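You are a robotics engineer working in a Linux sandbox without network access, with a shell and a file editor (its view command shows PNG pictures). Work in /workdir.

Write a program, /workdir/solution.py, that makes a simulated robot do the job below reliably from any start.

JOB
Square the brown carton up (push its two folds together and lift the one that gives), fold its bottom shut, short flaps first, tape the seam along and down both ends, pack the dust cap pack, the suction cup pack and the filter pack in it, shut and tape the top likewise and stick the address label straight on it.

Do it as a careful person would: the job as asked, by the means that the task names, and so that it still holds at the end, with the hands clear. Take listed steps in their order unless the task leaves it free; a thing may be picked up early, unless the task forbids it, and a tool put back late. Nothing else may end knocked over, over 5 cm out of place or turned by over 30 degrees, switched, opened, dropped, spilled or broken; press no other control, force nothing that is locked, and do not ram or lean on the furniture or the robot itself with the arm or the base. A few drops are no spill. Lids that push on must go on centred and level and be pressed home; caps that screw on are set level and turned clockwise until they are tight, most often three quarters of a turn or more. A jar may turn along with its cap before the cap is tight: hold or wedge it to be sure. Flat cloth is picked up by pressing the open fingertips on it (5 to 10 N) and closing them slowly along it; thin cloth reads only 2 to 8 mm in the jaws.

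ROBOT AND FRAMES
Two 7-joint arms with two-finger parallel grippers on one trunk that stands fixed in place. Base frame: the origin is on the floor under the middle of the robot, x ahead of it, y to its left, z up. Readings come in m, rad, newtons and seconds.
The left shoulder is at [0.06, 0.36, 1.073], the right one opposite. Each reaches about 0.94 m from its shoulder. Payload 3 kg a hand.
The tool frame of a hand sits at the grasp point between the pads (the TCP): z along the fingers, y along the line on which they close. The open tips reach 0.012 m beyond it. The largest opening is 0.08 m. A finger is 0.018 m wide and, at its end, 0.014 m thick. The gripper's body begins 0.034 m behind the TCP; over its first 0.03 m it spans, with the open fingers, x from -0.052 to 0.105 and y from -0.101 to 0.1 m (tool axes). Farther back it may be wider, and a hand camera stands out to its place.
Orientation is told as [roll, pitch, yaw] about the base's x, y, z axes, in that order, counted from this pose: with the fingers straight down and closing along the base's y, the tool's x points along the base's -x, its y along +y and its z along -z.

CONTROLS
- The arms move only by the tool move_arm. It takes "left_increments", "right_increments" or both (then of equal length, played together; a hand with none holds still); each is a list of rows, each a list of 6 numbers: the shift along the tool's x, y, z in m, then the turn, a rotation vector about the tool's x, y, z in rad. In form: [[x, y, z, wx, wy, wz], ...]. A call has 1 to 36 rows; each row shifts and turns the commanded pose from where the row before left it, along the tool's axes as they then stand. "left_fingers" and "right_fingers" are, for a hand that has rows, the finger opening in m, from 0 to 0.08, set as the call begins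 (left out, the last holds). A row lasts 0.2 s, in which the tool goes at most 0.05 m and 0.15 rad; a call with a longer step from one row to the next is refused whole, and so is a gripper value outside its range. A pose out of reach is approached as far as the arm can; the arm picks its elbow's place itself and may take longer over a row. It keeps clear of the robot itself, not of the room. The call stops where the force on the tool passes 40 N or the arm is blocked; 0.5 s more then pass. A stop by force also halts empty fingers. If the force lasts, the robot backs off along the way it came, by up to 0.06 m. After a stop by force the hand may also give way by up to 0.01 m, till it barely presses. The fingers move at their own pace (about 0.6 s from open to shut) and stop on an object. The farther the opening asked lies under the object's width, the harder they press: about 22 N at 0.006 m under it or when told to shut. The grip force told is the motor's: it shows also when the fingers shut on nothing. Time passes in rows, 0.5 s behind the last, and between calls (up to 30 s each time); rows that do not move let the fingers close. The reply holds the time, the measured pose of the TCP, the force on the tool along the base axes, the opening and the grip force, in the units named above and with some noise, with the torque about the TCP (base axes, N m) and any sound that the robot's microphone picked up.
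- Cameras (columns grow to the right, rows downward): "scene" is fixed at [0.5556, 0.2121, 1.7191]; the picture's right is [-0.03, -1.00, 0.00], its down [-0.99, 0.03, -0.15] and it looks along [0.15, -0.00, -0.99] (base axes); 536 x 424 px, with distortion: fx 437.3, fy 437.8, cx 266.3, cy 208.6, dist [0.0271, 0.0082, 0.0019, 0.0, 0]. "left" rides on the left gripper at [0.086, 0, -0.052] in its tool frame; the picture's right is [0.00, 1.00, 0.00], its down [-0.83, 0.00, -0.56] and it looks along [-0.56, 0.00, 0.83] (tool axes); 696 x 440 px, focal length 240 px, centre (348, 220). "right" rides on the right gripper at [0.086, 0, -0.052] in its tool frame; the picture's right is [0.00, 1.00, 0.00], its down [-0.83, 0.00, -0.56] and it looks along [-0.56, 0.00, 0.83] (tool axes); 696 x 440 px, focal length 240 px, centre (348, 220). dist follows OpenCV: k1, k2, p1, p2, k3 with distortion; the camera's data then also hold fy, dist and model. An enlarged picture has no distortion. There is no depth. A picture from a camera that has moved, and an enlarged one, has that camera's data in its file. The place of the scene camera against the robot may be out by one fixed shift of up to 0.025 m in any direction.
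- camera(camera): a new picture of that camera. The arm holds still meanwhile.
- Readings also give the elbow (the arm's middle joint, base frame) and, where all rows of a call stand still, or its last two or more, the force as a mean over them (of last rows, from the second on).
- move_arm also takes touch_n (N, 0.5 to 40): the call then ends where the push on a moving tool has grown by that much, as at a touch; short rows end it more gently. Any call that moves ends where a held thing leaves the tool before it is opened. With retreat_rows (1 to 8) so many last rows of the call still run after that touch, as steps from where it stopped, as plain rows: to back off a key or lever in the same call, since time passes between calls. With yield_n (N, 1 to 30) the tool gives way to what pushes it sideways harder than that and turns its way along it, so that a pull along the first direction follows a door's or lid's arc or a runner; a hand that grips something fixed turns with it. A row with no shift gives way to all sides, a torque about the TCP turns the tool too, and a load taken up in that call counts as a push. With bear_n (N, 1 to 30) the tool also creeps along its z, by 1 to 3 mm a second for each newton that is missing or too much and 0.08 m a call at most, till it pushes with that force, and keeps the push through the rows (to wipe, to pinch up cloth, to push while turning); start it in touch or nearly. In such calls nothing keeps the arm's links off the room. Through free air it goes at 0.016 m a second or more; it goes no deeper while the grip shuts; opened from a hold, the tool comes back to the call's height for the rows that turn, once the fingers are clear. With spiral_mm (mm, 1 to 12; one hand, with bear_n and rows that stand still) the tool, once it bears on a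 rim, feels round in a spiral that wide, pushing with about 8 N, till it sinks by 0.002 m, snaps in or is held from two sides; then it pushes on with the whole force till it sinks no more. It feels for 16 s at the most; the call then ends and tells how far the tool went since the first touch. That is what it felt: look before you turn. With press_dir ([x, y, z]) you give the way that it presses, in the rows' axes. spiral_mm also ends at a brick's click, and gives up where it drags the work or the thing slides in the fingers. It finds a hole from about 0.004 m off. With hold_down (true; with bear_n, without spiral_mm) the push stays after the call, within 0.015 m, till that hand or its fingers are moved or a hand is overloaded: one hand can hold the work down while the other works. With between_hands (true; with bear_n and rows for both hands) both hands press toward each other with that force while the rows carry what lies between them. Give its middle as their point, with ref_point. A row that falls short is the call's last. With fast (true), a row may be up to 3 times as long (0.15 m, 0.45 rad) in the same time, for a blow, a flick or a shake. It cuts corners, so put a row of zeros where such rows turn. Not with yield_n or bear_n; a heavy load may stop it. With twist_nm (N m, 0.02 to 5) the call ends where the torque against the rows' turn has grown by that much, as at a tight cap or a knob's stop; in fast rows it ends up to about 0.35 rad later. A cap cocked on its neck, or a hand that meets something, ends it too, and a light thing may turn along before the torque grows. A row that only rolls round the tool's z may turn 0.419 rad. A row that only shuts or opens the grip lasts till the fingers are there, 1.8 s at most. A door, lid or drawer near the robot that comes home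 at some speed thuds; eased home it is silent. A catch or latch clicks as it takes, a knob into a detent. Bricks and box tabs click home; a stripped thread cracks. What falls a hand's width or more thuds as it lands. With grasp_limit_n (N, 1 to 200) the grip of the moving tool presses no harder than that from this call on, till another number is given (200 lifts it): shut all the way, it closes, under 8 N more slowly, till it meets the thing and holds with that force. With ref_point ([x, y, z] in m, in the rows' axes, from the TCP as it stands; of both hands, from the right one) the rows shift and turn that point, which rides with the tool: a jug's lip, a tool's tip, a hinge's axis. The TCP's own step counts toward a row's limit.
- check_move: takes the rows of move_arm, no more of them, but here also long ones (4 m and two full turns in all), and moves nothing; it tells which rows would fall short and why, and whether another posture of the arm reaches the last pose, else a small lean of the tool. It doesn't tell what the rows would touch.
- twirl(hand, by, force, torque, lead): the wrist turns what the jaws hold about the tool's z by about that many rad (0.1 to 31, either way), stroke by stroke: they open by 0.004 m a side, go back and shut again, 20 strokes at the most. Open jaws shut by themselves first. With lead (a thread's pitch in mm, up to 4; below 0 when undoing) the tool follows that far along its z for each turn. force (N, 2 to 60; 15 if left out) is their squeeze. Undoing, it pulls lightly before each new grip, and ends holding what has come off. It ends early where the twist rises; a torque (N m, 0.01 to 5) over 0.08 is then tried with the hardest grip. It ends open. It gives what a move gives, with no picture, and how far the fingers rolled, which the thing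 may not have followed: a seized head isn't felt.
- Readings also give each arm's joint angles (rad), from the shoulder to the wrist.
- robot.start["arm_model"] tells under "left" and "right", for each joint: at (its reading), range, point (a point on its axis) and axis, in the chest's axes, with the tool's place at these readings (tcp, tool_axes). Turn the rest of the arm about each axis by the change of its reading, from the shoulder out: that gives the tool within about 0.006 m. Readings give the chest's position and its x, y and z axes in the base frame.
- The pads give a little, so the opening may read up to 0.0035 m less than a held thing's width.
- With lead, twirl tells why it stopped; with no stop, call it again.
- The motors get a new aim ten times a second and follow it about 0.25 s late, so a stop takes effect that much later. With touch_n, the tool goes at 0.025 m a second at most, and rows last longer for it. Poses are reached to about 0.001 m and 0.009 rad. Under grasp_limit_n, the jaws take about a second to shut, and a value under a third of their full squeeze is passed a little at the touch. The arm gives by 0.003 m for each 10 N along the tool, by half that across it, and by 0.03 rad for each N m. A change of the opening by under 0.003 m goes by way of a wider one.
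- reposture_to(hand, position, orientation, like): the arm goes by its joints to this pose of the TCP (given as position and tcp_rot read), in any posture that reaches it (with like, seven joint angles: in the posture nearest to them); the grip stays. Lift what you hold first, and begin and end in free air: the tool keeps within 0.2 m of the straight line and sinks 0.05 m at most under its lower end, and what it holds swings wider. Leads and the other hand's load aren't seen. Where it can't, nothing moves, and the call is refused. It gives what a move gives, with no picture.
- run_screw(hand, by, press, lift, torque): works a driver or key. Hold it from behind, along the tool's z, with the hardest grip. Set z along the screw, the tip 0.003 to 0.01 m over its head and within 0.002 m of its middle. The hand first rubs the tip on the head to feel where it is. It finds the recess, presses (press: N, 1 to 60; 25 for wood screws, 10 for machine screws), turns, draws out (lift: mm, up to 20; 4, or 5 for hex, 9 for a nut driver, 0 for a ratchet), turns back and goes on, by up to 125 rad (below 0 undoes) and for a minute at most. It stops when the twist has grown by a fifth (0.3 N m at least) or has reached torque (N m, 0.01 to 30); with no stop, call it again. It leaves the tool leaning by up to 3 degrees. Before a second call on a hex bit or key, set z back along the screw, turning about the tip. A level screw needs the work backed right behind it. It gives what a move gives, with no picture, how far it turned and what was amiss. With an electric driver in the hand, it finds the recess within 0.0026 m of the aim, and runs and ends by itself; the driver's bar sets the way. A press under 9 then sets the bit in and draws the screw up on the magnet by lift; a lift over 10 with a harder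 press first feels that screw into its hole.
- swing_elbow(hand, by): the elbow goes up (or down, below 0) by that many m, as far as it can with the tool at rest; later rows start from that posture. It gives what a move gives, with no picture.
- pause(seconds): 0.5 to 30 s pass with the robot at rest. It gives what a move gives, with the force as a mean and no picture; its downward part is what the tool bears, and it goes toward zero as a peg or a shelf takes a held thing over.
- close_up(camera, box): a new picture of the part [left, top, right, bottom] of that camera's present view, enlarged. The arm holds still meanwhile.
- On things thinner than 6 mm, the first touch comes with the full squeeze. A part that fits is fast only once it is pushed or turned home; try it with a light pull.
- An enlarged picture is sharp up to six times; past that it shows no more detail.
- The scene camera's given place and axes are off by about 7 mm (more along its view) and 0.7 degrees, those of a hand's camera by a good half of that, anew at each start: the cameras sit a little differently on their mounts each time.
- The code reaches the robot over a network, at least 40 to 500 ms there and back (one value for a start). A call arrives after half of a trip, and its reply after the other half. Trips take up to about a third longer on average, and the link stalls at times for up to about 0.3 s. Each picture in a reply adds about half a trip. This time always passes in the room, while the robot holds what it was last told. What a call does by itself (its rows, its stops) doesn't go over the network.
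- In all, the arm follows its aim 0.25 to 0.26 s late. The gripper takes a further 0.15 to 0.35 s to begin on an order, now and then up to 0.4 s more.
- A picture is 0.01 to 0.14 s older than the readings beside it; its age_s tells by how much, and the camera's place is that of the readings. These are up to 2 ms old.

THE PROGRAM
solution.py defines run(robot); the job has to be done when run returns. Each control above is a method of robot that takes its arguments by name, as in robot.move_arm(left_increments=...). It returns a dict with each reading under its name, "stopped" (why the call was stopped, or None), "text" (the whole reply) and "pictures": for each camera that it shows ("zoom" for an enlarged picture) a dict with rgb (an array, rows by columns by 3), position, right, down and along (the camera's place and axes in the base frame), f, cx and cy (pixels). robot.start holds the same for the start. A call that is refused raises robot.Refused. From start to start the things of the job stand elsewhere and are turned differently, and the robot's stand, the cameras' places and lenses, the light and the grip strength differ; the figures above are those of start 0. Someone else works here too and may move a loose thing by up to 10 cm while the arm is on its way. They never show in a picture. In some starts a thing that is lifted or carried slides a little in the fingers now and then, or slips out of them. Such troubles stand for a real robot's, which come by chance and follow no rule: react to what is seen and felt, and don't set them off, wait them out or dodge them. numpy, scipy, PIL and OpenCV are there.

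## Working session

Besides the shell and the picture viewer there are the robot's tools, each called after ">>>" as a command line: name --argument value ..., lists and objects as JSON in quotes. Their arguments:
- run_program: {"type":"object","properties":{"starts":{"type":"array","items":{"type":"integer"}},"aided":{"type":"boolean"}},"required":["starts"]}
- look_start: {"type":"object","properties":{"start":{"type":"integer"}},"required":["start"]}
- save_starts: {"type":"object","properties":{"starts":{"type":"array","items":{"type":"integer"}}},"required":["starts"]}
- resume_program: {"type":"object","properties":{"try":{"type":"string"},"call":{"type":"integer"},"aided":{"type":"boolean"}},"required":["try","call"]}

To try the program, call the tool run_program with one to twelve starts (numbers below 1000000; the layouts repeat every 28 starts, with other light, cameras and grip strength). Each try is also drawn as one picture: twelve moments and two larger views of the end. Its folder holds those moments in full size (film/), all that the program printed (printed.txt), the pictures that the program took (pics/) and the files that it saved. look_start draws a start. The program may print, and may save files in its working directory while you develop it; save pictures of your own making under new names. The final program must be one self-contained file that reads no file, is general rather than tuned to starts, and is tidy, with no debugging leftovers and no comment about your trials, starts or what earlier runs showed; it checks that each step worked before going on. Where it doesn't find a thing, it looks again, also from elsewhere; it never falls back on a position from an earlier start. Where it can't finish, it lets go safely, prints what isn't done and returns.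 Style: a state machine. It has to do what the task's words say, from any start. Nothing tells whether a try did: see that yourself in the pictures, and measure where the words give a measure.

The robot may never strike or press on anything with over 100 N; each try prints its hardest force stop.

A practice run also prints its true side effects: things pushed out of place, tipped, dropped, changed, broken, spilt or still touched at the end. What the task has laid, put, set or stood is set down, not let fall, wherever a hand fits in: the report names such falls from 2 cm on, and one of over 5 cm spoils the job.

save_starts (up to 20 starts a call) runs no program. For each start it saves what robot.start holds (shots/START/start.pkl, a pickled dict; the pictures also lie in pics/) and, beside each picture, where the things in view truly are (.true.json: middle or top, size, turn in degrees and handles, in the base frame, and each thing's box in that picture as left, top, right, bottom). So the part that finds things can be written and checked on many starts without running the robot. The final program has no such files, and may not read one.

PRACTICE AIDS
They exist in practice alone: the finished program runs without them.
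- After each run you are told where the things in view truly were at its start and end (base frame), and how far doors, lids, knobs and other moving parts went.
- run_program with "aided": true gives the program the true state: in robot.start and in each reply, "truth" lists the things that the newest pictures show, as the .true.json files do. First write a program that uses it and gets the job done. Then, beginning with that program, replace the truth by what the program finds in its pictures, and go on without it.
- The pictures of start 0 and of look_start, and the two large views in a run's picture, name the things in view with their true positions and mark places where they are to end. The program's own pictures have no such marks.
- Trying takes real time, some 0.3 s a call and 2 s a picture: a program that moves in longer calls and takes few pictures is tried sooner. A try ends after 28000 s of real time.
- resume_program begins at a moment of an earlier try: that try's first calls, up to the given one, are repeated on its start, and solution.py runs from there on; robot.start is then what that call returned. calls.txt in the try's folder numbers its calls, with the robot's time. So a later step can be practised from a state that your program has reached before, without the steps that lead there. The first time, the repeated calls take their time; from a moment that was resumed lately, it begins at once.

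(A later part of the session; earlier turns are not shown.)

```bash
cd /workdir; cat src/b2_edges.py src/b3_find.py src/b4_sight.py
```

```text
# ---------------------------------------------------------------- fitting edges to pictures

# Colours are told on a log scale: lightness, red over green, green over blue.
COLOUR_AXES = np.array([[1 / 3, 1 / 3, 1 / 3], [1.5, -1.5, 0], [0, 1.5, -1.5]], np.float32)
ANY, LIGHTER, DARKER, REDDER, YELLOWER = np.zeros(3), X, -X, Y, Z
WHITER = LIGHTER / 4 - YELLOWER / 2
CAMERA = vec(0.086, 0, -0.052)
CAMERA_AXES = np.column_stack([Y, vec(-0.827, 0, -0.5625), vec(-0.5625, 0, 0.827)])
PICTURE = vec(696, 440)
TABLE_TOP = TABLE * Z, np.eye(3)


def sample(image, pixels):
    """The image's values at these places; zero beyond its border."""
    places = pixels.reshape(-1, 1, 2).astype(np.float32)
    values = [cv2.remap(image, places[i:i + 32000], None, cv2.INTER_LINEAR) for i in range(0, len(places), 32000)]
    return np.concatenate(values).reshape(pixels.shape[:-1] + image.shape[2:])


class View:
    """A hand camera's picture."""

    def __init__(self, rgb, position, axes, focal, centre):
        self.rgb, self.position, self.axes, self.focal, self.centre = rgb, position, axes, focal, centre
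        self.colour = np.log(rgb.astype(np.float32) + 12) @ COLOUR_AXES.T
        self.open = np.ones(rgb.shape[:2], np.float32)
        self._slopes = {}

    def pixels(self, points):
        local = (points - self.position) @ self.axes
        return self.focal * local[..., :2] / np.maximum(local[..., 2:], 1e-3) + self.centre

    def hide(self, points):
        """Leaves out of account what lies behind the hull of these points."""
        points = points[(points - self.position) @ self.axes[:, 2] > 0.02]
        if len(points) > 2:
            cv2.fillConvexPoly(self.open, cv2.convexHull(self.pixels(points).astype(np.int32)), 0)
            self._slopes = {}

    def near(self, mask, pixels):
        """The same view, of which only the surroundings of the mask count."""
        view = copy.copy(self)
        view.open, view._slopes = self.open * (cv2.distanceTransform(np.uint8(~mask), cv2.DIST_L2, 3) <= pixels), {}
        return view

    def slopes(self, blur):
        """The change of colour along the rows and down the columns, scaled so that a step shows by its height."""
        blur = 2 ** (round(2 * math.log2(max(blur, 1))) / 2)
        if blur not in self._slopes:
            smooth = cv2.GaussianBlur(self.colour, (0, 0), blur)
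            self._slopes[blur] = [np.gradient(smooth, axis=axis) * self.open[..., None] * (2.5 * blur) for axis in (1, 0)]
        return self._slopes[blur]

    def contrast(self, edges, blur):
        """How clearly each edge shows when the picture is blurred by that many metres, from -1 to 1."""
        start, end, tint, face, other_face = np.moveaxis(edges, -2, 0)
        first, last, sight = self.pixels(start), self.pixels(end), self.position - start
        pixels = first[..., None, :] + (last - first)[..., None, :] * (np.arange(0.5, 6)[:, None] / 6)
        run = (last - first) / (np.linalg.norm(last - first, axis=-1, keepdims=True) + 1)
        depth = max(0.05, -np.mean(sight @ self.axes[:, 2]))
        right, below = (sample(slope, pixels).mean(axis=-2) for slope in self.slopes(blur * self.focal / depth))
        step = right * run[..., 1:] - below * run[..., :1]
        step = np.where(tint.any(axis=-1), (step * tint).sum(axis=-1), np.linalg.norm(step, axis=-1))
        return step / (abs(step) + 0.25) * (np.maximum((face * sight).sum(axis=-1), (other_face * sight).sum(axis=-1)) > 0)


def edge(start, end, tint=ANY, faces=(Z, Z), piece=1.0):
    """A straight edge between two faces, cut into pieces. Its left side has this tint compared with its right."""
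    marks = np.linspace(start, end, math.ceil(np.linalg.norm(np.subtract(end, start)) / piece) + 1)
    return np.array([(a, b, tint, *faces) for a, b in zip(marks, marks[1:])], float)


def ring(points, tint, **options):
    """The edges of a flat patch whose corners are given anticlockwise."""
    return np.vstack([edge(a, b, tint, **options) for a, b in zip(points, np.roll(points, -1, axis=0))])


def rectangle(along, across, height):
    return [(along[i], across[j], height) for i, j in ((0, 0), (1, 0), (1, 1), (0, 1))]


def box_edges(size, piece=1.0):
    half, edges = vec(*size) / 2, []
    for run, first, second in ((X, Y, Z), (Y, Z, X), (Z, X, Y)):
        for faces in ((a * first, b * second) for a in (-1, 1) for b in (-1, 1)):
            middle = (faces[0] + faces[1] + Z) * half
            edges.append(edge(middle - run * half, middle + run * half, ANY, faces, piece))
    return np.vstack(edges)


def posed(edges, places, frame=TABLE_TOP):
    """The edges in the base frame for each place (x, y, yaw) in the plane of the frame."""
    turns = frame[1] @ Rotation.from_euler('z', places[:, 2:3], degrees=True).as_matrix()
    moved = (edges.reshape(-1, 5 * edges.shape[-3], 3) @ turns.transpose(0, 2, 1)).reshape(len(places), -1, 5, 3)
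    moved[:, :, :2] += (frame[0] + places[:, :2] @ frame[1].T[:2])[:, None, None]
    moved[:, :, 2] = edges[..., 2, :]
    return moved


def grid(middle, spans, steps):
    ranges = [m + step * np.arange(-round(span / step), round(span / step) + 1) for m, span, step in zip(middle, spans, steps)]
    return np.stack(np.meshgrid(*ranges), axis=-1).reshape(-1, len(ranges))


def rate(views, edges_at, places, blur):
    """The mean contrast of the edges at each of the places."""
    batches = map(edges_at, np.array_split(places, len(places) // 1000 + 1))
    return np.concatenate([np.mean([view.contrast(edges, blur).mean(axis=1) for view in views], axis=0) for edges in batches])


def candidates(views, edges_at, middle, spans, steps, count=12):
    """The best places of a grid that lie apart from each other."""
    places, best = grid(middle, spans, steps), []
    scores = rate(views, edges_at, places, 0.55 * steps[0])
    for _ in range(count):
        best.append(places[scores.argmax()])
        scores[(abs(places - best[-1]) < 1.5 * vec(*steps)).all(axis=1)] = -1
    return np.array(best)


def refine(views, edges_at, places, steps, least_blur=0.0):
    """Climbs from these places in ever finer steps; returns the best place and its mean contrast."""
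    steps = vec(*steps)
    while steps[0] > 0.0003:
        steps = steps / 1.6
        for _ in range(2):
            tried = places[:, None] + grid(0 * steps, steps, steps)
            blur = max(least_blur, 0.8 * steps[0])
            scores = rate(views, edges_at, tried.reshape(-1, len(steps)), blur).reshape(len(places), -1)
            places, scores = tried[np.arange(len(places)), scores.argmax(axis=1)], scores.max(axis=1)
        places = places[np.argsort(-scores)[:max(3, len(places) // 2)]]
    return places[0], scores.max()


def locate(views, edges, middle, spans, steps, least_blur=0.0, frame=TABLE_TOP):
    """The place (x, y, yaw) within the spans at which the edges fit best, and their mean contrast there."""
    def edges_at(places):
        return posed(edges, places, frame)

    return refine(views, edges_at, candidates(views, edges_at, middle, spans, steps), steps, least_blur)


# ---------------------------------------------------------------- finding things in pictures

def groove(start, end, width):
    aside = np.cross(Z, unit(np.subtract(end, start))) * width / 2
    return np.vstack([edge(start - aside, end - aside, DARKER, piece=0.12), edge(start + aside, end + aside, LIGHTER, piece=0.12)])


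def disc(x, y, height, radius, tint):
    """Short tangents all round a disc."""
    return np.vstack([edge(*[vec(x, y, height) + radius * heading(angle + aside) for aside in (-12, 12)], tint)
                      for angle in range(0, 360, 45)])


def standing_gun(lie):
    """The edges of a gun that stands on edge: its handle's axis, the rim of its plate, its reel and the tape that runs to its roller."""
    def line(first, last, height, tint, piece=1.0):
        return edge(*lying([(*first, height), (*last, height)], lie)[::-up], tint, piece=piece)

    def band(first, last, width, tint, piece=1.0):
        return [line(first, last, ON_PLATE.height - width / 2, tint, piece), line(last, first, ON_PLATE.height + width / 2, tint, piece)]

    up = round(sin(lie.roll))
    rim = ((-0.04, -0.034), (0.14, -0.052)) if up < 0 else ((-0.04, 0.021), (0.066, 0.023))
    reel = [REEL + 0.051 * vec(sin(angle), up * cos(angle)) for angle in lie.pitch / 2 + vec(-22, 37)]
    return np.vstack([*band((-0.1525, -0.019), (-0.03, -0.019), 0, REDDER, 0.032), line(*rim, -0.001, -YELLOWER, 0.1),
                      *band(*reel, 0.05, YELLOWER), *band((0.105, -0.005), (0.145, -0.05), 0.05, YELLOWER)])


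class RoundHandle(namedtuple('RoundHandle', 'view')):
    """A view in which the first eight edges, which lie on the axis of the gun's handle, count where its outline shows."""

    def contrast(self, edges, blur):
        edges = edges.copy()
        axis = edges[:, :8, :2]
        aside = np.cross(axis[:, :, 1] - axis[:, :, 0], self.view.position - axis[:, :, 0])[:, :, None]
        axis += 0.0165 * aside / np.linalg.norm(aside, axis=-1, keepdims=True)
        return self.view.contrast(edges, blur)


PAD_LINES = (((0.009, 0.0404, 0.0095), (0.009, 0.0496, 0.0095), (0.009, 0.0496, -0.0054)),
             ((0.009, 0.0489, -0.0054), (-0.009, 0.0489, -0.0054), (-0.009, 0.0404, -0.0054), (-0.009, 0.0404, 0.0006)))
PAD_EDGES = np.vstack([edge(vec(*a) * (1, side, 1), vec(*b) * (1, side, 1), side * LIGHTER, (-Z, -Z))
                       for side in (-1, 1) for line in PAD_LINES for a, b in zip(line, line[1:])])
SLIT_EDGES = np.vstack([groove(vec(-0.0355, side * 0.047, 0.009), vec(-0.0355, side * 0.122, 0.009), 0.0055) for side in (-1, 1)])
FLAT_EDGES = np.vstack([SLIT_EDGES, SLIT_EDGES, ring(rectangle((-0.184, 0.184), (-0.123, 0.123), 0.009), ANY, piece=0.13)]
                       + [groove(vec(a, side * crease, 0.009), vec(b, side * crease, 0.009), 0.006) for side in (-1, 1)
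                          for a, b, crease in ((-0.18, -0.04, SHORT_CREASE), (-0.03, 0.18, LONG_CREASE))])
PLATE = ((-0.043, -0.021, 0.057), (0.066, -0.023, 0.061), (0.146, 0.05, 0.063), (-0.043, 0.034, 0.057))
GUN_EDGES = {ON_PLATE: np.vstack([ring(rectangle((-0.1525, -0.0215), (-0.0295, -0.0085), 0.037), REDDER, piece=0.045),
                                  disc(*REEL, 0.057, 0.037, (REDDER - YELLOWER) / 2)]),
             UPTURNED: np.vstack([ring(rectangle((-0.1535, -0.045), (0.008, 0.029), 0.033), REDDER, piece=0.045),
                                  ring(PLATE, -YELLOWER, piece=0.07)]),
             **{lie: standing_gun(lie) for lie in ON_EDGE}}
HELD_LABEL_EDGES = ring([(0.038, 0, 0.106), (-0.038, 0, 0.106), (-0.038, 0, -0.008), (0.038, 0, -0.008)], LIGHTER / 2,
                        piece=0.04, faces=(Y, -Y))
HANDLE_WIDTH, HANDLE_RIM, HANDLE_END = 0.022, -0.0068, vec(-0.0147, 0, -0.0118)
BESIDE_TAPE = np.linspace(0.036, 0.055, 9)
TABLE_EDGES = np.vstack([edge(0.9 * Y, 0 * Y, YELLOWER, piece=0.1), edge(0 * X, 0.4 * X, YELLOWER, piece=0.1)])


def mount_error(view, pose):
    """How the camera sits off its stated place, told by the open fingers' pads: shift in the tool frame, and roll."""
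    def edges_at(errors):
        turns = Rotation.from_rotvec(-np.radians(errors[:, 3:]) * CAMERA_AXES[:, 2]).as_matrix()
        edges = np.repeat(PAD_EDGES[None], len(errors), axis=0)
        ends = (PAD_EDGES[:, :2] - CAMERA - errors[:, None, None, :3]) @ turns.transpose(0, 2, 1)[:, None] + CAMERA
        edges[:, :, :2], edges[:, :, 3:] = pose[0] + ends @ pose[1].T, -pose[1][:, 2]
        return edges

    steps = (0.0015, 0.0015, 0.0015, 1)
    error, contrast = refine([view], edges_at, candidates([view], edges_at, np.zeros(4), (0.014, 0.011, 0.015, 0), steps, 6), steps)
    return error if contrast > 0.45 else None


def flat_in(views, guess, spans):
    steps = (0.006, 0.006, 3)
    places = candidates(views, lambda places: posed(SLIT_EDGES, places), (*guess.middle[:2], guess.yaw), spans, steps, 40)
    place, contrast = refine(views, lambda places: posed(FLAT_EDGES, places), places, steps, 0.0012 * len(views))
    return Block(place, place[2], FLAT), contrast


def gun_in(views, guess, spans, lies=()):
    fits = [(*locate([RoundHandle(view) for view in views] if lie in ON_EDGE else views, GUN_EDGES[lie],
                     (*guess.middle[:2], guess.yaw), spans, (0.01, 0.01, 6)), lie) for lie in lies or [guess.lie]]
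    place, contrast, lie = max(fits, key=lambda fit: fit[1])
    return Gun(place, place[2], lie), contrast


def label_in(views, guess, spans, tint=LIGHTER / 4):
    """The label, lying level at the height of the guess; the tint sets it off from what it lies on."""
    edges = ring(rectangle((-0.0575, 0.0575), (-0.0385, 0.0385), guess.size[2]), tint)
    place, contrast = locate(views, edges, (*guess.middle[:2], guess.yaw), spans, (0.009, 0.009, 8))
    return Block(place, place[2], guess.size), contrast


def carton_edges(stance):
    edges = box_edges(stance.size - (vec(0.004, 0.001, 0) if stance.top == 'wall' else vec(0.007, 0.001, 0)), 0.12)
    edges[:, :2] -= stance.offset * X
    crease = stance.height + LONG_CREASE
    if stance.top == 'shut':
        edges = np.vstack([edges] + 2 * [groove(vec(-0.105, 0, stance.size[2]), vec(0.105, 0, stance.size[2]), 0.003)])
    if stance.top == 'ajar':
        for side in (-1, 1):
            hinge, tip = vec(0, side * SHORT / 2, crease), vec(0, side * (SHORT / 2 - FLAP * sin(45)), crease + FLAP * cos(45))
            rim = [hinge - 0.11 * X, tip - 0.11 * X, tip + 0.11 * X, hinge + 0.11 * X]
            edges = np.vstack([edges] + [edge(a, b, piece=0.12) for a, b in zip(rim, rim[1:])])
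    if stance.top == 'left flap out':
        edges = np.vstack([edges[edges[:, :2, 1].min(axis=1) < 0.07],
                           edge(vec(-0.105, SHORT / 2, crease), vec(0.105, SHORT / 2, crease), piece=0.12)])
    return edges


def carton_in(views, guess, spans):
    edges, height = carton_edges(guess.stance), guess.stance.height

    def edges_at(places):
        slant = np.outer(Z, Y) if guess.stance.top == 'wall' else np.outer(Y, X)
        skewed = np.repeat(edges[None], len(places), axis=0)
        skewed[:, :, :2] += (edges[:, :2] - height * Z) @ slant * np.radians(places[:, 3, None, None, None])
        return posed(skewed, places)

    places = candidates(views, edges_at, (*guess.middle[:2], guess.yaw, 0), (*spans, 0), (0.01, 0.01, 5, 1), 8)
    place, contrast = refine(views, edges_at, places, (0.01, 0.01, 5, 3), 0.0018)
    return Carton(place, place[2], guess.stance, place[3]), contrast


def likeness(name, colour):
    """How far each colour, told against the table's, is that of this pack: 0 to 1."""
    red, yellow = colour[..., 1], colour[..., 2]
    margin = {'dust cap pack': np.minimum(red - 1.5 * yellow - 0.35, red + 0.1),
              'suction cup pack': np.minimum(red - 0.15, yellow - 0.1),
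              'filter pack': -red - yellow - 0.85}[name]
    return np.clip(margin / 0.3, 0, 1)


def pack_in(views, name, area, shapes):
    """The pack, lying in one of these shapes, where its colour is densest in the area (low x, y, high x, y)."""
    points = np.stack(np.meshgrid(*[np.arange(area[i], area[i + 2], 0.005) for i in (0, 1)], [TABLE + 0.025]), axis=-1)[:, :, 0]
    votes = np.mean([sample(likeness(name, view.colour) * view.open, view.pixels(points)) for view in views], axis=0)
    votes = cv2.GaussianBlur(votes, (0, 0), 4, borderType=cv2.BORDER_CONSTANT)
    x, y, _ = points.reshape(-1, 3)[votes.argmax()]
    views = [view.near(likeness(name, view.colour) > 0.5, 0.02 * view.focal / np.linalg.norm(view.position - (x, y, TABLE)))
             for view in views]
    fits = [(*locate(views, box_edges(shape), (x, y, 0), (0.04, 0.04, 90), (0.004, 0.004, 6), 0.0005 * len(views)), shape) for shape in shapes]
    place, contrast, shape = max(fits, key=lambda fit: fit[1])
    return Block(place, place[2], shape), contrast, votes.max()


def hold_in(view, pose, edges, spans):
    """How a held thing lies between the fingers, from its edges as they lie in the tool frame when it has not moved."""
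    edges = edges.copy()
    edges[:, [0, 1, 3, 4]] = edges[:, [0, 1, 3, 4]][..., [2, 0, 1]]
    (z, x, angle), contrast = locate([view], edges, (0, 0, 0), spans, (0.002, 0.002, 2), frame=(pose[0], pose[1][:, [2, 0, 1]]))
    return Hold((x, 0, z), angle), contrast


def tape_shows(views, point, across):
    """Whether the tape covers this point of a face: it is yellower than the card on both sides of it, or it gleams."""
    def colour(view, offsets):
        return np.median(sample(view.colour, view.pixels(point + np.outer(offsets, across))), axis=0)

    steps = [colour(view, np.linspace(-0.014, 0.014, 15)) - (colour(view, -BESIDE_TAPE) + colour(view, BESIDE_TAPE)) / 2 for view in views]
    return any(step[2] > 0.15 or step[0] > 0.25 for step in steps)


def handle_in(view, pose):
    """How the tape gun lies in the fingers: the nearer its red handle is to the camera, the wider it looks.

    A gun that has swung far comes to rest with its handle against the camera."""
    _, patches = cv2.connectedComponents(np.uint8(likeness('dust cap pack', view.colour) > 0.5))
    middle = patches[100:300, 330:366]
    if np.mean(middle > 0) < 0.5:
        return None
    handle = patches == np.bincount(middle[middle > 0]).argmax()
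    if handle[:280].sum(axis=1).max() > 280:
        return Hold(turn=20)
    change = np.linalg.norm(np.gradient(cv2.blur(view.rgb.astype(np.float32), (1, 7)), axis=1), axis=2) ** 2

    def border(row, column):
        columns = np.arange(column - 4, column + 5).clip(0, change.shape[1] - 1)
        return np.average(columns, weights=change[row, columns] + 1e-6)

    def ray(column, row):
        return pose[1].T @ view.axes @ vec(*(vec(column, row) - view.centre) / view.focal, 1)

    camera, points = pose[1].T @ (view.position - pose[0]), []
    for row in np.flatnonzero(handle[:280].any(axis=1))[5::5]:
        left, right = (border(row, column) for column in np.flatnonzero(handle[row])[[0, -1]])
        points.append(camera + ray((left + right) / 2, row) * view.focal * HANDLE_WIDTH / max(right - left, 1))
    x, _, z = np.transpose(points)
    slope = theilslopes(z, x)[0]
    height = np.median(z - slope * x) - HANDLE_RIM
    column = round((left + right) / 2)
    blue = np.log(view.rgb[300:412, column - 10:column + 11, 2].mean(axis=1) + 12)
    end = ray(column, 302 + (blue[:-4] - blue[4:]).argmax())
    end = camera + end * (height + HANDLE_END[2] + slope * camera[0] - camera[2]) / (end[2] - slope * end[0])
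    angle = -math.degrees(math.atan(slope))
    return Hold((end - rot(Y, angle) @ HANDLE_END) * (1, 0, 1), angle)


# ---------------------------------------------------------------- looking

# Places (x, y, z, yaw) from which the hands see the whole table.
OVERVIEWS = ({'left': (0.6, 0.47, 1.08, 0), 'right': (0.6, 0.03, 1.08, 0)},
             {'left': (0.72, 0.33, 1.08, -80), 'right': (0.66, -0.16, 1.08, 60)},
             {'left': (0.62, 0.68, 1.1, -20), 'right': (0.66, 0.05, 1.1, 165)})
NEAR = (0.11, 0.11, 30)
FINGER = ((-0.002, 0.014), (0.017, 0.014), (-0.002, -0.008), (0.04, -0.034), (0.01, -0.034))


def side_axes(hand, across, toward, slant):
    """A hand at its side of the carton, pointing along `toward` and inward, its camera outside."""
    outward = SIDE[hand] * across
    return axes(toward * sin(slant) - outward * cos(slant), outward)


def apart(one, other):
    return np.linalg.norm((one.middle - other.middle)[:2])


class Sight(Arms):

    def __init__(self, robot):
        super().__init__(robot)
        self.mount = {hand: np.zeros(4) for hand in HANDS}
        self.wood = {hand: np.zeros(3, np.float32) for hand in HANDS}
        self.table = None

    def view(self, hand, hide_fingers=True):
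        """A new picture from that hand, with colours told against the table's and the hands left out."""
        picture = self.call('camera', camera=hand)['pictures'][hand]
        p, R = self.pose(hand)
        view = View(picture['rgb'], vec(*picture['position']) + R @ self.mount[hand][:3],
                    np.column_stack([picture[key] for key in ('right', 'down', 'along')]) @ rot(Z, self.mount[hand][3]),
                    picture['f'], vec(picture['cx'], picture['cy']))
        view.colour -= self.wood[hand]
        for side in (-1, 1) if hide_fingers else ():
            view.hide(p + np.array([(x, side * (self.gap(hand) / 2 + y), z) for x in (-0.013, 0.013) for y, z in FINGER]) @ R.T)
        other = HANDS[hand == 'left']
        for part in np.split(hand_points(self.pose(other), self.gap(other)), [len(BODY)]):
            view.hide(part)
        return view

    def overview(self, places, hands=HANDS):
        self.travel({hand: (vec(*places[hand][:3]), down(places[hand][3])) for hand in hands}, fingers=0.08)
        return [self.view(hand) for hand in hands]

    def calibrate(self, hand):
        """Measures how that hand's camera sits on it."""
        self.mount[hand] = np.zeros(4)
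        for places in OVERVIEWS:
            self.travel({hand: (vec(*places[hand][:3]), down(places[hand][3]))}, fingers=0.08)
            error = mount_error(self.view(hand, False), self.pose(hand))
            if error is not None:
                self.mount[hand] = error
                return
        raise Trouble(f'the {hand} camera does not show its fingers')

    def search(self, what, fit, least, hands=HANDS, seen=()):
        """Tries the views at hand, then looks over the table from one side after another, until the fit is good."""
        fits = []
        for places in (None,) * bool(seen) + OVERVIEWS:
            fits.append(fit(self.overview(places, hands) if places else seen))
            if fits[-1][1] > least:
                break
        found, contrast = max(fits, key=lambda result: result[1])
        require(contrast > 0.7 * least, f'the {what} is not to be seen')
        return found

    def track(self, what, guess, look, fit, least, hands=HANDS):
        """Looks at a thing from near; follows it if it has been moved, and searches for it if it is gone.

        A faint fit will do where it confirms what was seen before."""
        for _ in range(4):
            found, contrast = fit(look(guess), guess, NEAR)
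            confirmed = apart(found, guess) < 0.012 and abs(found.yaw - guess.yaw) < 5
            if contrast < least * (0.6 if confirmed else 1):
                found = self.search(what, lambda views: fit(views, guess, (0.17, 0.22, 50)), 0.7 * least, hands)
            elif apart(found, guess) < 0.04 and abs(found.yaw - guess.yaw) < 15:
                return found
            guess = found
        raise Trouble(f'the {what} is not to be seen clearly')

    def find_table(self, views):
        def fit(views):
            return locate(views, TABLE_EDGES, (0.55, -0.18, 0), (0.15, 0.15, 0), (0.01, 0.01, 1), 0.003)

        near, right, _ = self.search('table', fit, 0.12, seen=views)
        self.table = Table(near, right, right + TABLE_LENGTH)
        points = grid((near + 0.18, right + 0.5, TABLE), (0.15, 0.45, 0), (0.01, 0.01, 1))
        for hand, view in zip(HANDS, views):
            pixels = view.pixels(points)
            wood = np.median(sample(view.colour, pixels)[sample(view.open, pixels) > 0.99], axis=0) * np.float32([0, 1, 1])
            self.wood[hand] += wood
            view.colour -= wood

    def find_flat(self, guess):
        def look(flat):
            self.travel({'left': (level(flat.middle - 0.1 * X, 1.02), down())}, fingers=0.08)
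            return [self.view('left')]

        return self.track('flat carton', guess, look, flat_in, 0.2)

    def look_at(self, carton, hands=HANDS):
        self.travel({hand: (level(carton.hull.at(0, SIDE[hand] * 0.12), TABLE + carton.size[2] + 0.16),
                            side_axes(hand, carton.across, -Z, 90)) for hand in hands}, fingers=0.08)
        return [self.view(hand) for hand in hands]

    def find_carton(self, guess, hands=HANDS, stances=()):
        """The carton, in the stance of the guess or in whichever of these fits best."""
        def fit(views, near, spans):
            fits = [carton_in(views, near.as_in(stance), spans) for stance in stances or [guess.stance]]
            return max(fits, key=lambda found: found[1])

        return self.track('carton', guess, lambda carton: self.look_at(carton, hands), fit, 0.17, hands)

    def missing_tape(self, carton):
        """The name of a face on which the tape does not show all along, if there is one."""
        top = carton.at(up=LONG_CREASE + CARD / 2)
        views = self.look_at(carton)
        if not all(tape_shows(views, top + along * carton.along, carton.across) for along in np.linspace(-0.1, 0.1, 9)):
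            return 'seam'
        self.withdraw('right')
        for name, way in (('near end', -1), ('far end', 1)):
            self.travel({'left': (level(carton.at(way * 0.13), top[2] + 0.06), down(carton.yaw - 90 - way * 90))})
            views = [self.view('left')]
            if not all(tape_shows(views, top + way * (LONG + CARD) / 2 * carton.along - depth * Z, carton.across) for depth in (0.015, 0.035)):
                return name
        return None
```

```bash
cd /workdir; cat src/d0_packs.py
```

```text
# ---------------------------------------------------------------- handling the packs

def pose_cost(hand, pose, opening, obstacles):
    """Zero for a pose with room and reach to spare; None if the hand cannot take it."""
    reach = min(reach_left(hand, pose), reach_left(hand, (pose[0] + 0.05 * Z, pose[1])))
    if reach < 0.005:
        return None
    points = hand_points(pose, opening)
    room = min([points[:, 2].min() - TABLE] + [block.distance(points) for block in obstacles])
    return None if room < 0.005 else 150 * max(0, 0.013 - room) + 30 * max(0, 0.02 - reach)


def ranked(choices, cost_of):
    """The choices whose cost is not None, cheapest first."""
    rated = [(cost_of(choice), choice) for choice in choices]
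    return [choice for cost, choice in sorted((r for r in rated if r[0] is not None), key=lambda r: r[0])]


class Grasp:
    """A grasp of a pack across its width, from above: pitched about the closing line, rolled about the pack's length."""

    def __init__(self, hand, flip, pitch=0, roll=0, slide=0.0):
        self.hand, self.flip, self.pitch, self.roll, self.slide = hand, flip, pitch, roll, slide
        self.effort = abs(pitch) / 30 + abs(roll) / 15 + abs(slide) / 0.04

    def opening(self, pack):
        return min(0.08, pack.size[1] + 0.018 + 0.0005 * abs(self.roll))

    def holding(self, pack):
        """The tool's pose once the pack, at this place, lies true between the pads."""
        yaw, depth = pack.yaw + self.flip, 0.002 + 0.0003 * abs(self.roll) + 0.0001 * abs(self.pitch)
        p = pack.at(up=pack.size[2] / 2 - depth) - self.slide * heading(yaw)
        return p, rot(heading(yaw + 90), self.pitch) @ down(yaw)

    def aimed(self, pack):
        p, R = self.holding(pack)
        return p, rot(pack.along, self.roll) @ R

    def cost(self, pack, obstacles, setting_down=False):
        cost = pose_cost(self.hand, self.holding(pack) if setting_down else self.aimed(pack), self.opening(pack), obstacles)
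        return None if cost is None else cost + self.effort


PLAIN_GRASPS = [Grasp(hand, flip) for hand in HANDS for flip in (0, 180)]
ALL_GRASPS = [Grasp(hand, flip, pitch, roll, slide) for hand in HANDS for flip in (0, 180)
              for pitch in (0, -12, 12, -24, 24) for roll in (0, -10, 10) for slide in (0, -0.02, 0.02)]

# Where each pack goes in the carton: the grasp's slide, the hand's place along the carton, and its roll toward the far end.
PLACES = {'dust cap pack': (0.015, 0.043, 36), 'suction cup pack': (0.0, -0.002, 0), 'filter pack': (0.0, -0.002, 0)}


def shapes(name):
    """The pack's size when it lies flat, on its side and on its end."""
    length, width, height = PACKS[name]
    return (length, width, height), (length, height, width), (width, height, length)


class Packing(Sticking):

    def __init__(self, robot):
        super().__init__(robot)
        self.packs, self.packed, self.carried = {}, {}, None
        self.flat = self.carton = self.gun = self.label = None

    def spot_pack(self, name, views, area, sizes):
        """The pack in these views and how clearly it shows; the gun and the standing carton have like colours."""
        views = [view.near(view.open > 0, 0) for view in views]
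        for view in views:
            for block in [self.gun] + ([self.carton.hull] if self.carton else []):
                view.hide(corners(block))
        pack, contrast, density = pack_in(views, name, area, sizes)
        return pack, min(contrast, 2 * density)

    def search_pack(self, name, sizes, seen=()):
        area = (self.table.near - 0.02, self.table.right - 0.05, self.table.near + 0.42, self.table.left)
        return self.search(name, lambda views: self.spot_pack(name, views, area, sizes), 0.17, seen=seen)

    def find_pack(self, name, hand, pose):
        """Looks for the pack with that hand, which ends at this pose."""
        def come():
            self.withdraw(*[other for other in HANDS if other != hand])
            self.travel({hand: pose}, fingers=0.08)

        come()
        before = self.packs[name]
        area = np.r_[before.middle[:2] - 0.13, before.middle[:2] + 0.13].clip(self.table.right - 0.05)
        pack, clearness = self.spot_pack(name, [self.view(hand)], area, [before.size])
        if clearness < 0.27:
            pack = self.search_pack(name, shapes(name))
            come()
        return Block(pack.middle, wrap(pack.yaw, before.yaw, 180), pack.size)

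    def fixtures(self):
        return [self.label, Block(self.label.at(0.026), self.label.yaw, FEEDER), self.gun]

    def obstacles(self, but=None):
        others = [pack for name, pack in self.packs.items() if name != but]
        return others + self.fixtures() + [self.carton.hull if self.carton else self.flat]

    def in_the_way(self, pack):
        """Whether the pack lies where the carton and the hands will work, or out of reach behind that."""
        zones = [Block(self.spot + vec(0.02, 0.16, 0), 0, (0.3, 0.77, 0.04)), Block(self.spot + vec(0.3, 0.26, 0), 0, (0.3, 0.6, 0.04))]
        return min(zone.gap_to(pack) for zone in zones) < 0.003

    def free(self, pack, obstacles, room):
        outline = pack.outline()
        return (outline[:, 0].min() > self.table.near - 0.003 and self.table.right - 0.003 < outline[:, 1].min()
                and outline[:, 1].max() < self.table.left and min(block.gap_to(pack) for block in obstacles) > room)

    def packing_grasp(self, name, pack):
        grasps = [Grasp('left', flip, slide=PLACES[name][0]) for flip in (0, 180)]
        return next(iter(ranked(grasps, lambda grasp: grasp.cost(pack, self.obstacles(name)))), None)

    def plan_move(self, name, parking):
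        """A grasp of the pack and a place to set it down: out of the way if parking, else fit for the packing grasp."""
        pack, obstacles = self.packs[name], self.obstacles(name)
        grasps = ranked(ALL_GRASPS, lambda grasp: grasp.cost(pack, obstacles))[:20]

        def slot_cost(slot):
            if not self.free(slot, obstacles, 0.025) or parking and self.in_the_way(slot):
                return None
            grasp = self.packing_grasp(name, slot)
            if grasp is None:
                return 3 + slot.middle[0] if parking else None
            return grasp.cost(slot, obstacles) + slot.middle[0] + 0.5 * np.linalg.norm(slot.middle - self.spot)

        rows = np.r_[self.table.right + np.arange(0.025, 0.2, 0.015), self.spot[1] + np.arange(0.58, 0.75, 0.04)]
        slots = ranked([Block((x, y), yaw, pack.size) for x in self.table.near + np.arange(0.05, 0.32, 0.02) for y in rows
                        for yaw in (0, 90, 180, 270)] if grasps else [], slot_cost)
        options = []
        for grasp in grasps:
            for slot in slots:
                cost = grasp.cost(slot, obstacles, True)
                if cost is not None and cost < grasp.effort + 0.3:
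                    options.append((grasp.cost(pack, obstacles) + slot_cost(slot), grasp, slot))
                    break
        return min(options, key=lambda option: option[0])[1:] if options else None

    def plan_slide(self, name):
        """A fingertip pose on the pack, and a short slide after which the pack is easy to grasp."""
        pack, obstacles = self.packs[name], self.obstacles(name)

        def fingertip(hand, yaw, lean):
            return hand, placed(pack.at(up=pack.size[2] / 2 + 0.0002 * abs(lean)), TIP, rot(heading(yaw + 90), lean) @ down(yaw))

        def touch_cost(touch, shift=0 * Z):
            hand, (p, R) = touch
            cost = pose_cost(hand, (p + shift, R), 0.01, obstacles)
            return None if cost is None else cost + 1 + R[2, 2]

        touches = ranked([fingertip(hand, yaw, lean) for hand in HANDS for yaw in range(0, 360, 20) for lean in range(-40, 41, 10)],
                         touch_cost)
        room = min(0.005, min(block.gap_to(pack) for block in obstacles) - 0.001)
        for length in (0.03, 0.05, 0.08, 0.11, 0.15):
            for angle in sorted(range(0, 360, 15), key=cos):
                shift = length * heading(angle)
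                way = [Block(pack.middle + share * shift, pack.yaw, pack.size) for share in sweep(0, 1, 0.01 / length)]
                if all(self.free(place, obstacles, room) for place in way) and any(
                        (grasp.cost(way[-1], obstacles) or 0) < 0.1 and grasp.cost(way[-1], obstacles) is not None for grasp in PLAIN_GRASPS):
                    for touch in touches:
                        if None not in (touch_cost(touch, shift / 2), touch_cost(touch, shift)):
                            return *touch, shift
        return None

    def hover(self, name, hand, pose):
        """Looks at the pack from above the pose; tells whether it still lies where it was seen before."""
        before = self.packs[name]
        pack = self.packs[name] = self.find_pack(name, hand, (pose[0] + 0.14 * Z, pose[1]))
        return apart(pack, before) < 0.008 and abs(pack.yaw - before.yaw) < 8 and (pack.size == before.size).all()

    def lift(self, name, grasp):
        pack, hand = self.packs[name], grasp.hand
        p, R = grasp.aimed(pack)
        self.go(hand, (p + 0.045 * Z, R), fingers=grasp.opening(pack))
        self.carried = name, grasp
        require(not self.go(hand, (p, R), step=0.005, touch_n=8), 'something is in the way of the fingers')
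        self.grip(hand, 0.0, 6)
        self.shift(hand, 0.07 * Z, step=0.015)
        require(self.holds_pack(), f'the {name} is not in the hand')

    def holds_pack(self):
        name, grasp = self.carried
        return abs(self.gap(grasp.hand) - self.packs[name].size[1]) < 0.008 and self.reply[grasp.hand + '_grip_force'] > 8

    def set_down(self, place):
        (name, grasp), height = self.carried, ABOVE_ALL if self.carton else TABLE + 0.17
        hand, (p, R) = grasp.hand, grasp.holding(place)
        self.go(hand, self.over_table(hand, *self.pose(hand), height), self.over_table(hand, p, R, height),
                (p + 0.07 * Z, R), (p + 0.02 * Z, R))
        self.go(hand, (p - 0.008 * Z, R), step=0.002, touch_n=3)
        require(self.holds_pack(), f'the {name} is not in the hand')
        self.grip(hand, min(0.08, self.gap(hand) + 0.016), 4)
        self.packs[name], self.carried = place, None
        self.shift(hand, 0.05 * Z, step=0.02)

    def move_pack(self, name, parking):
        """Sets the pack down in a better place; tells whether there was a way to try."""
        plan = self.plan_move(name, parking)
        if plan and self.hover(name, plan[0].hand, plan[0].aimed(self.packs[name])):
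            self.lift(name, plan[0])
            self.set_down(plan[1])
        return bool(plan)

    def slide_pack(self, name):
        """Draws the pack out of a tight place with a fingertip; tells whether there was a way to try."""
        plan, before = self.plan_slide(name), self.packs[name]
        if plan and self.hover(name, *plan[:2]):
            hand, (p, R), shift = plan
            pack = self.packs[name]
            self.go(hand, (p + pack.middle - before.middle + 0.015 * Z, R), fingers=0.01)
            self.shift(hand, -0.025 * Z, step=0.002, touch_n=2)
            self.shift(hand, 0 * Z, hold=3, bear_n=5, press=-Z)
            self.shift(hand, shift, step=0.006, bear_n=5, press=-Z)
            self.shift(hand, 0.04 * Z, step=0.01)
            self.packs[name] = Block(pack.middle + shift, pack.yaw, pack.size)
        return bool(plan)

    def improve(self, names, parking):
        """One step toward a better place for one of these packs; failing that, a neighbour makes way.

        Tells whether there was a step to try."""
        neighbours = [other for other in self.packs if other not in names
                      and any(self.packs[other].gap_to(self.packs[name]) < 0.08 for name in names)]
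        return any(any(self.move_pack(name, parking) for name in group) or any(map(self.slide_pack, group))
                   for group in (names, neighbours))
```

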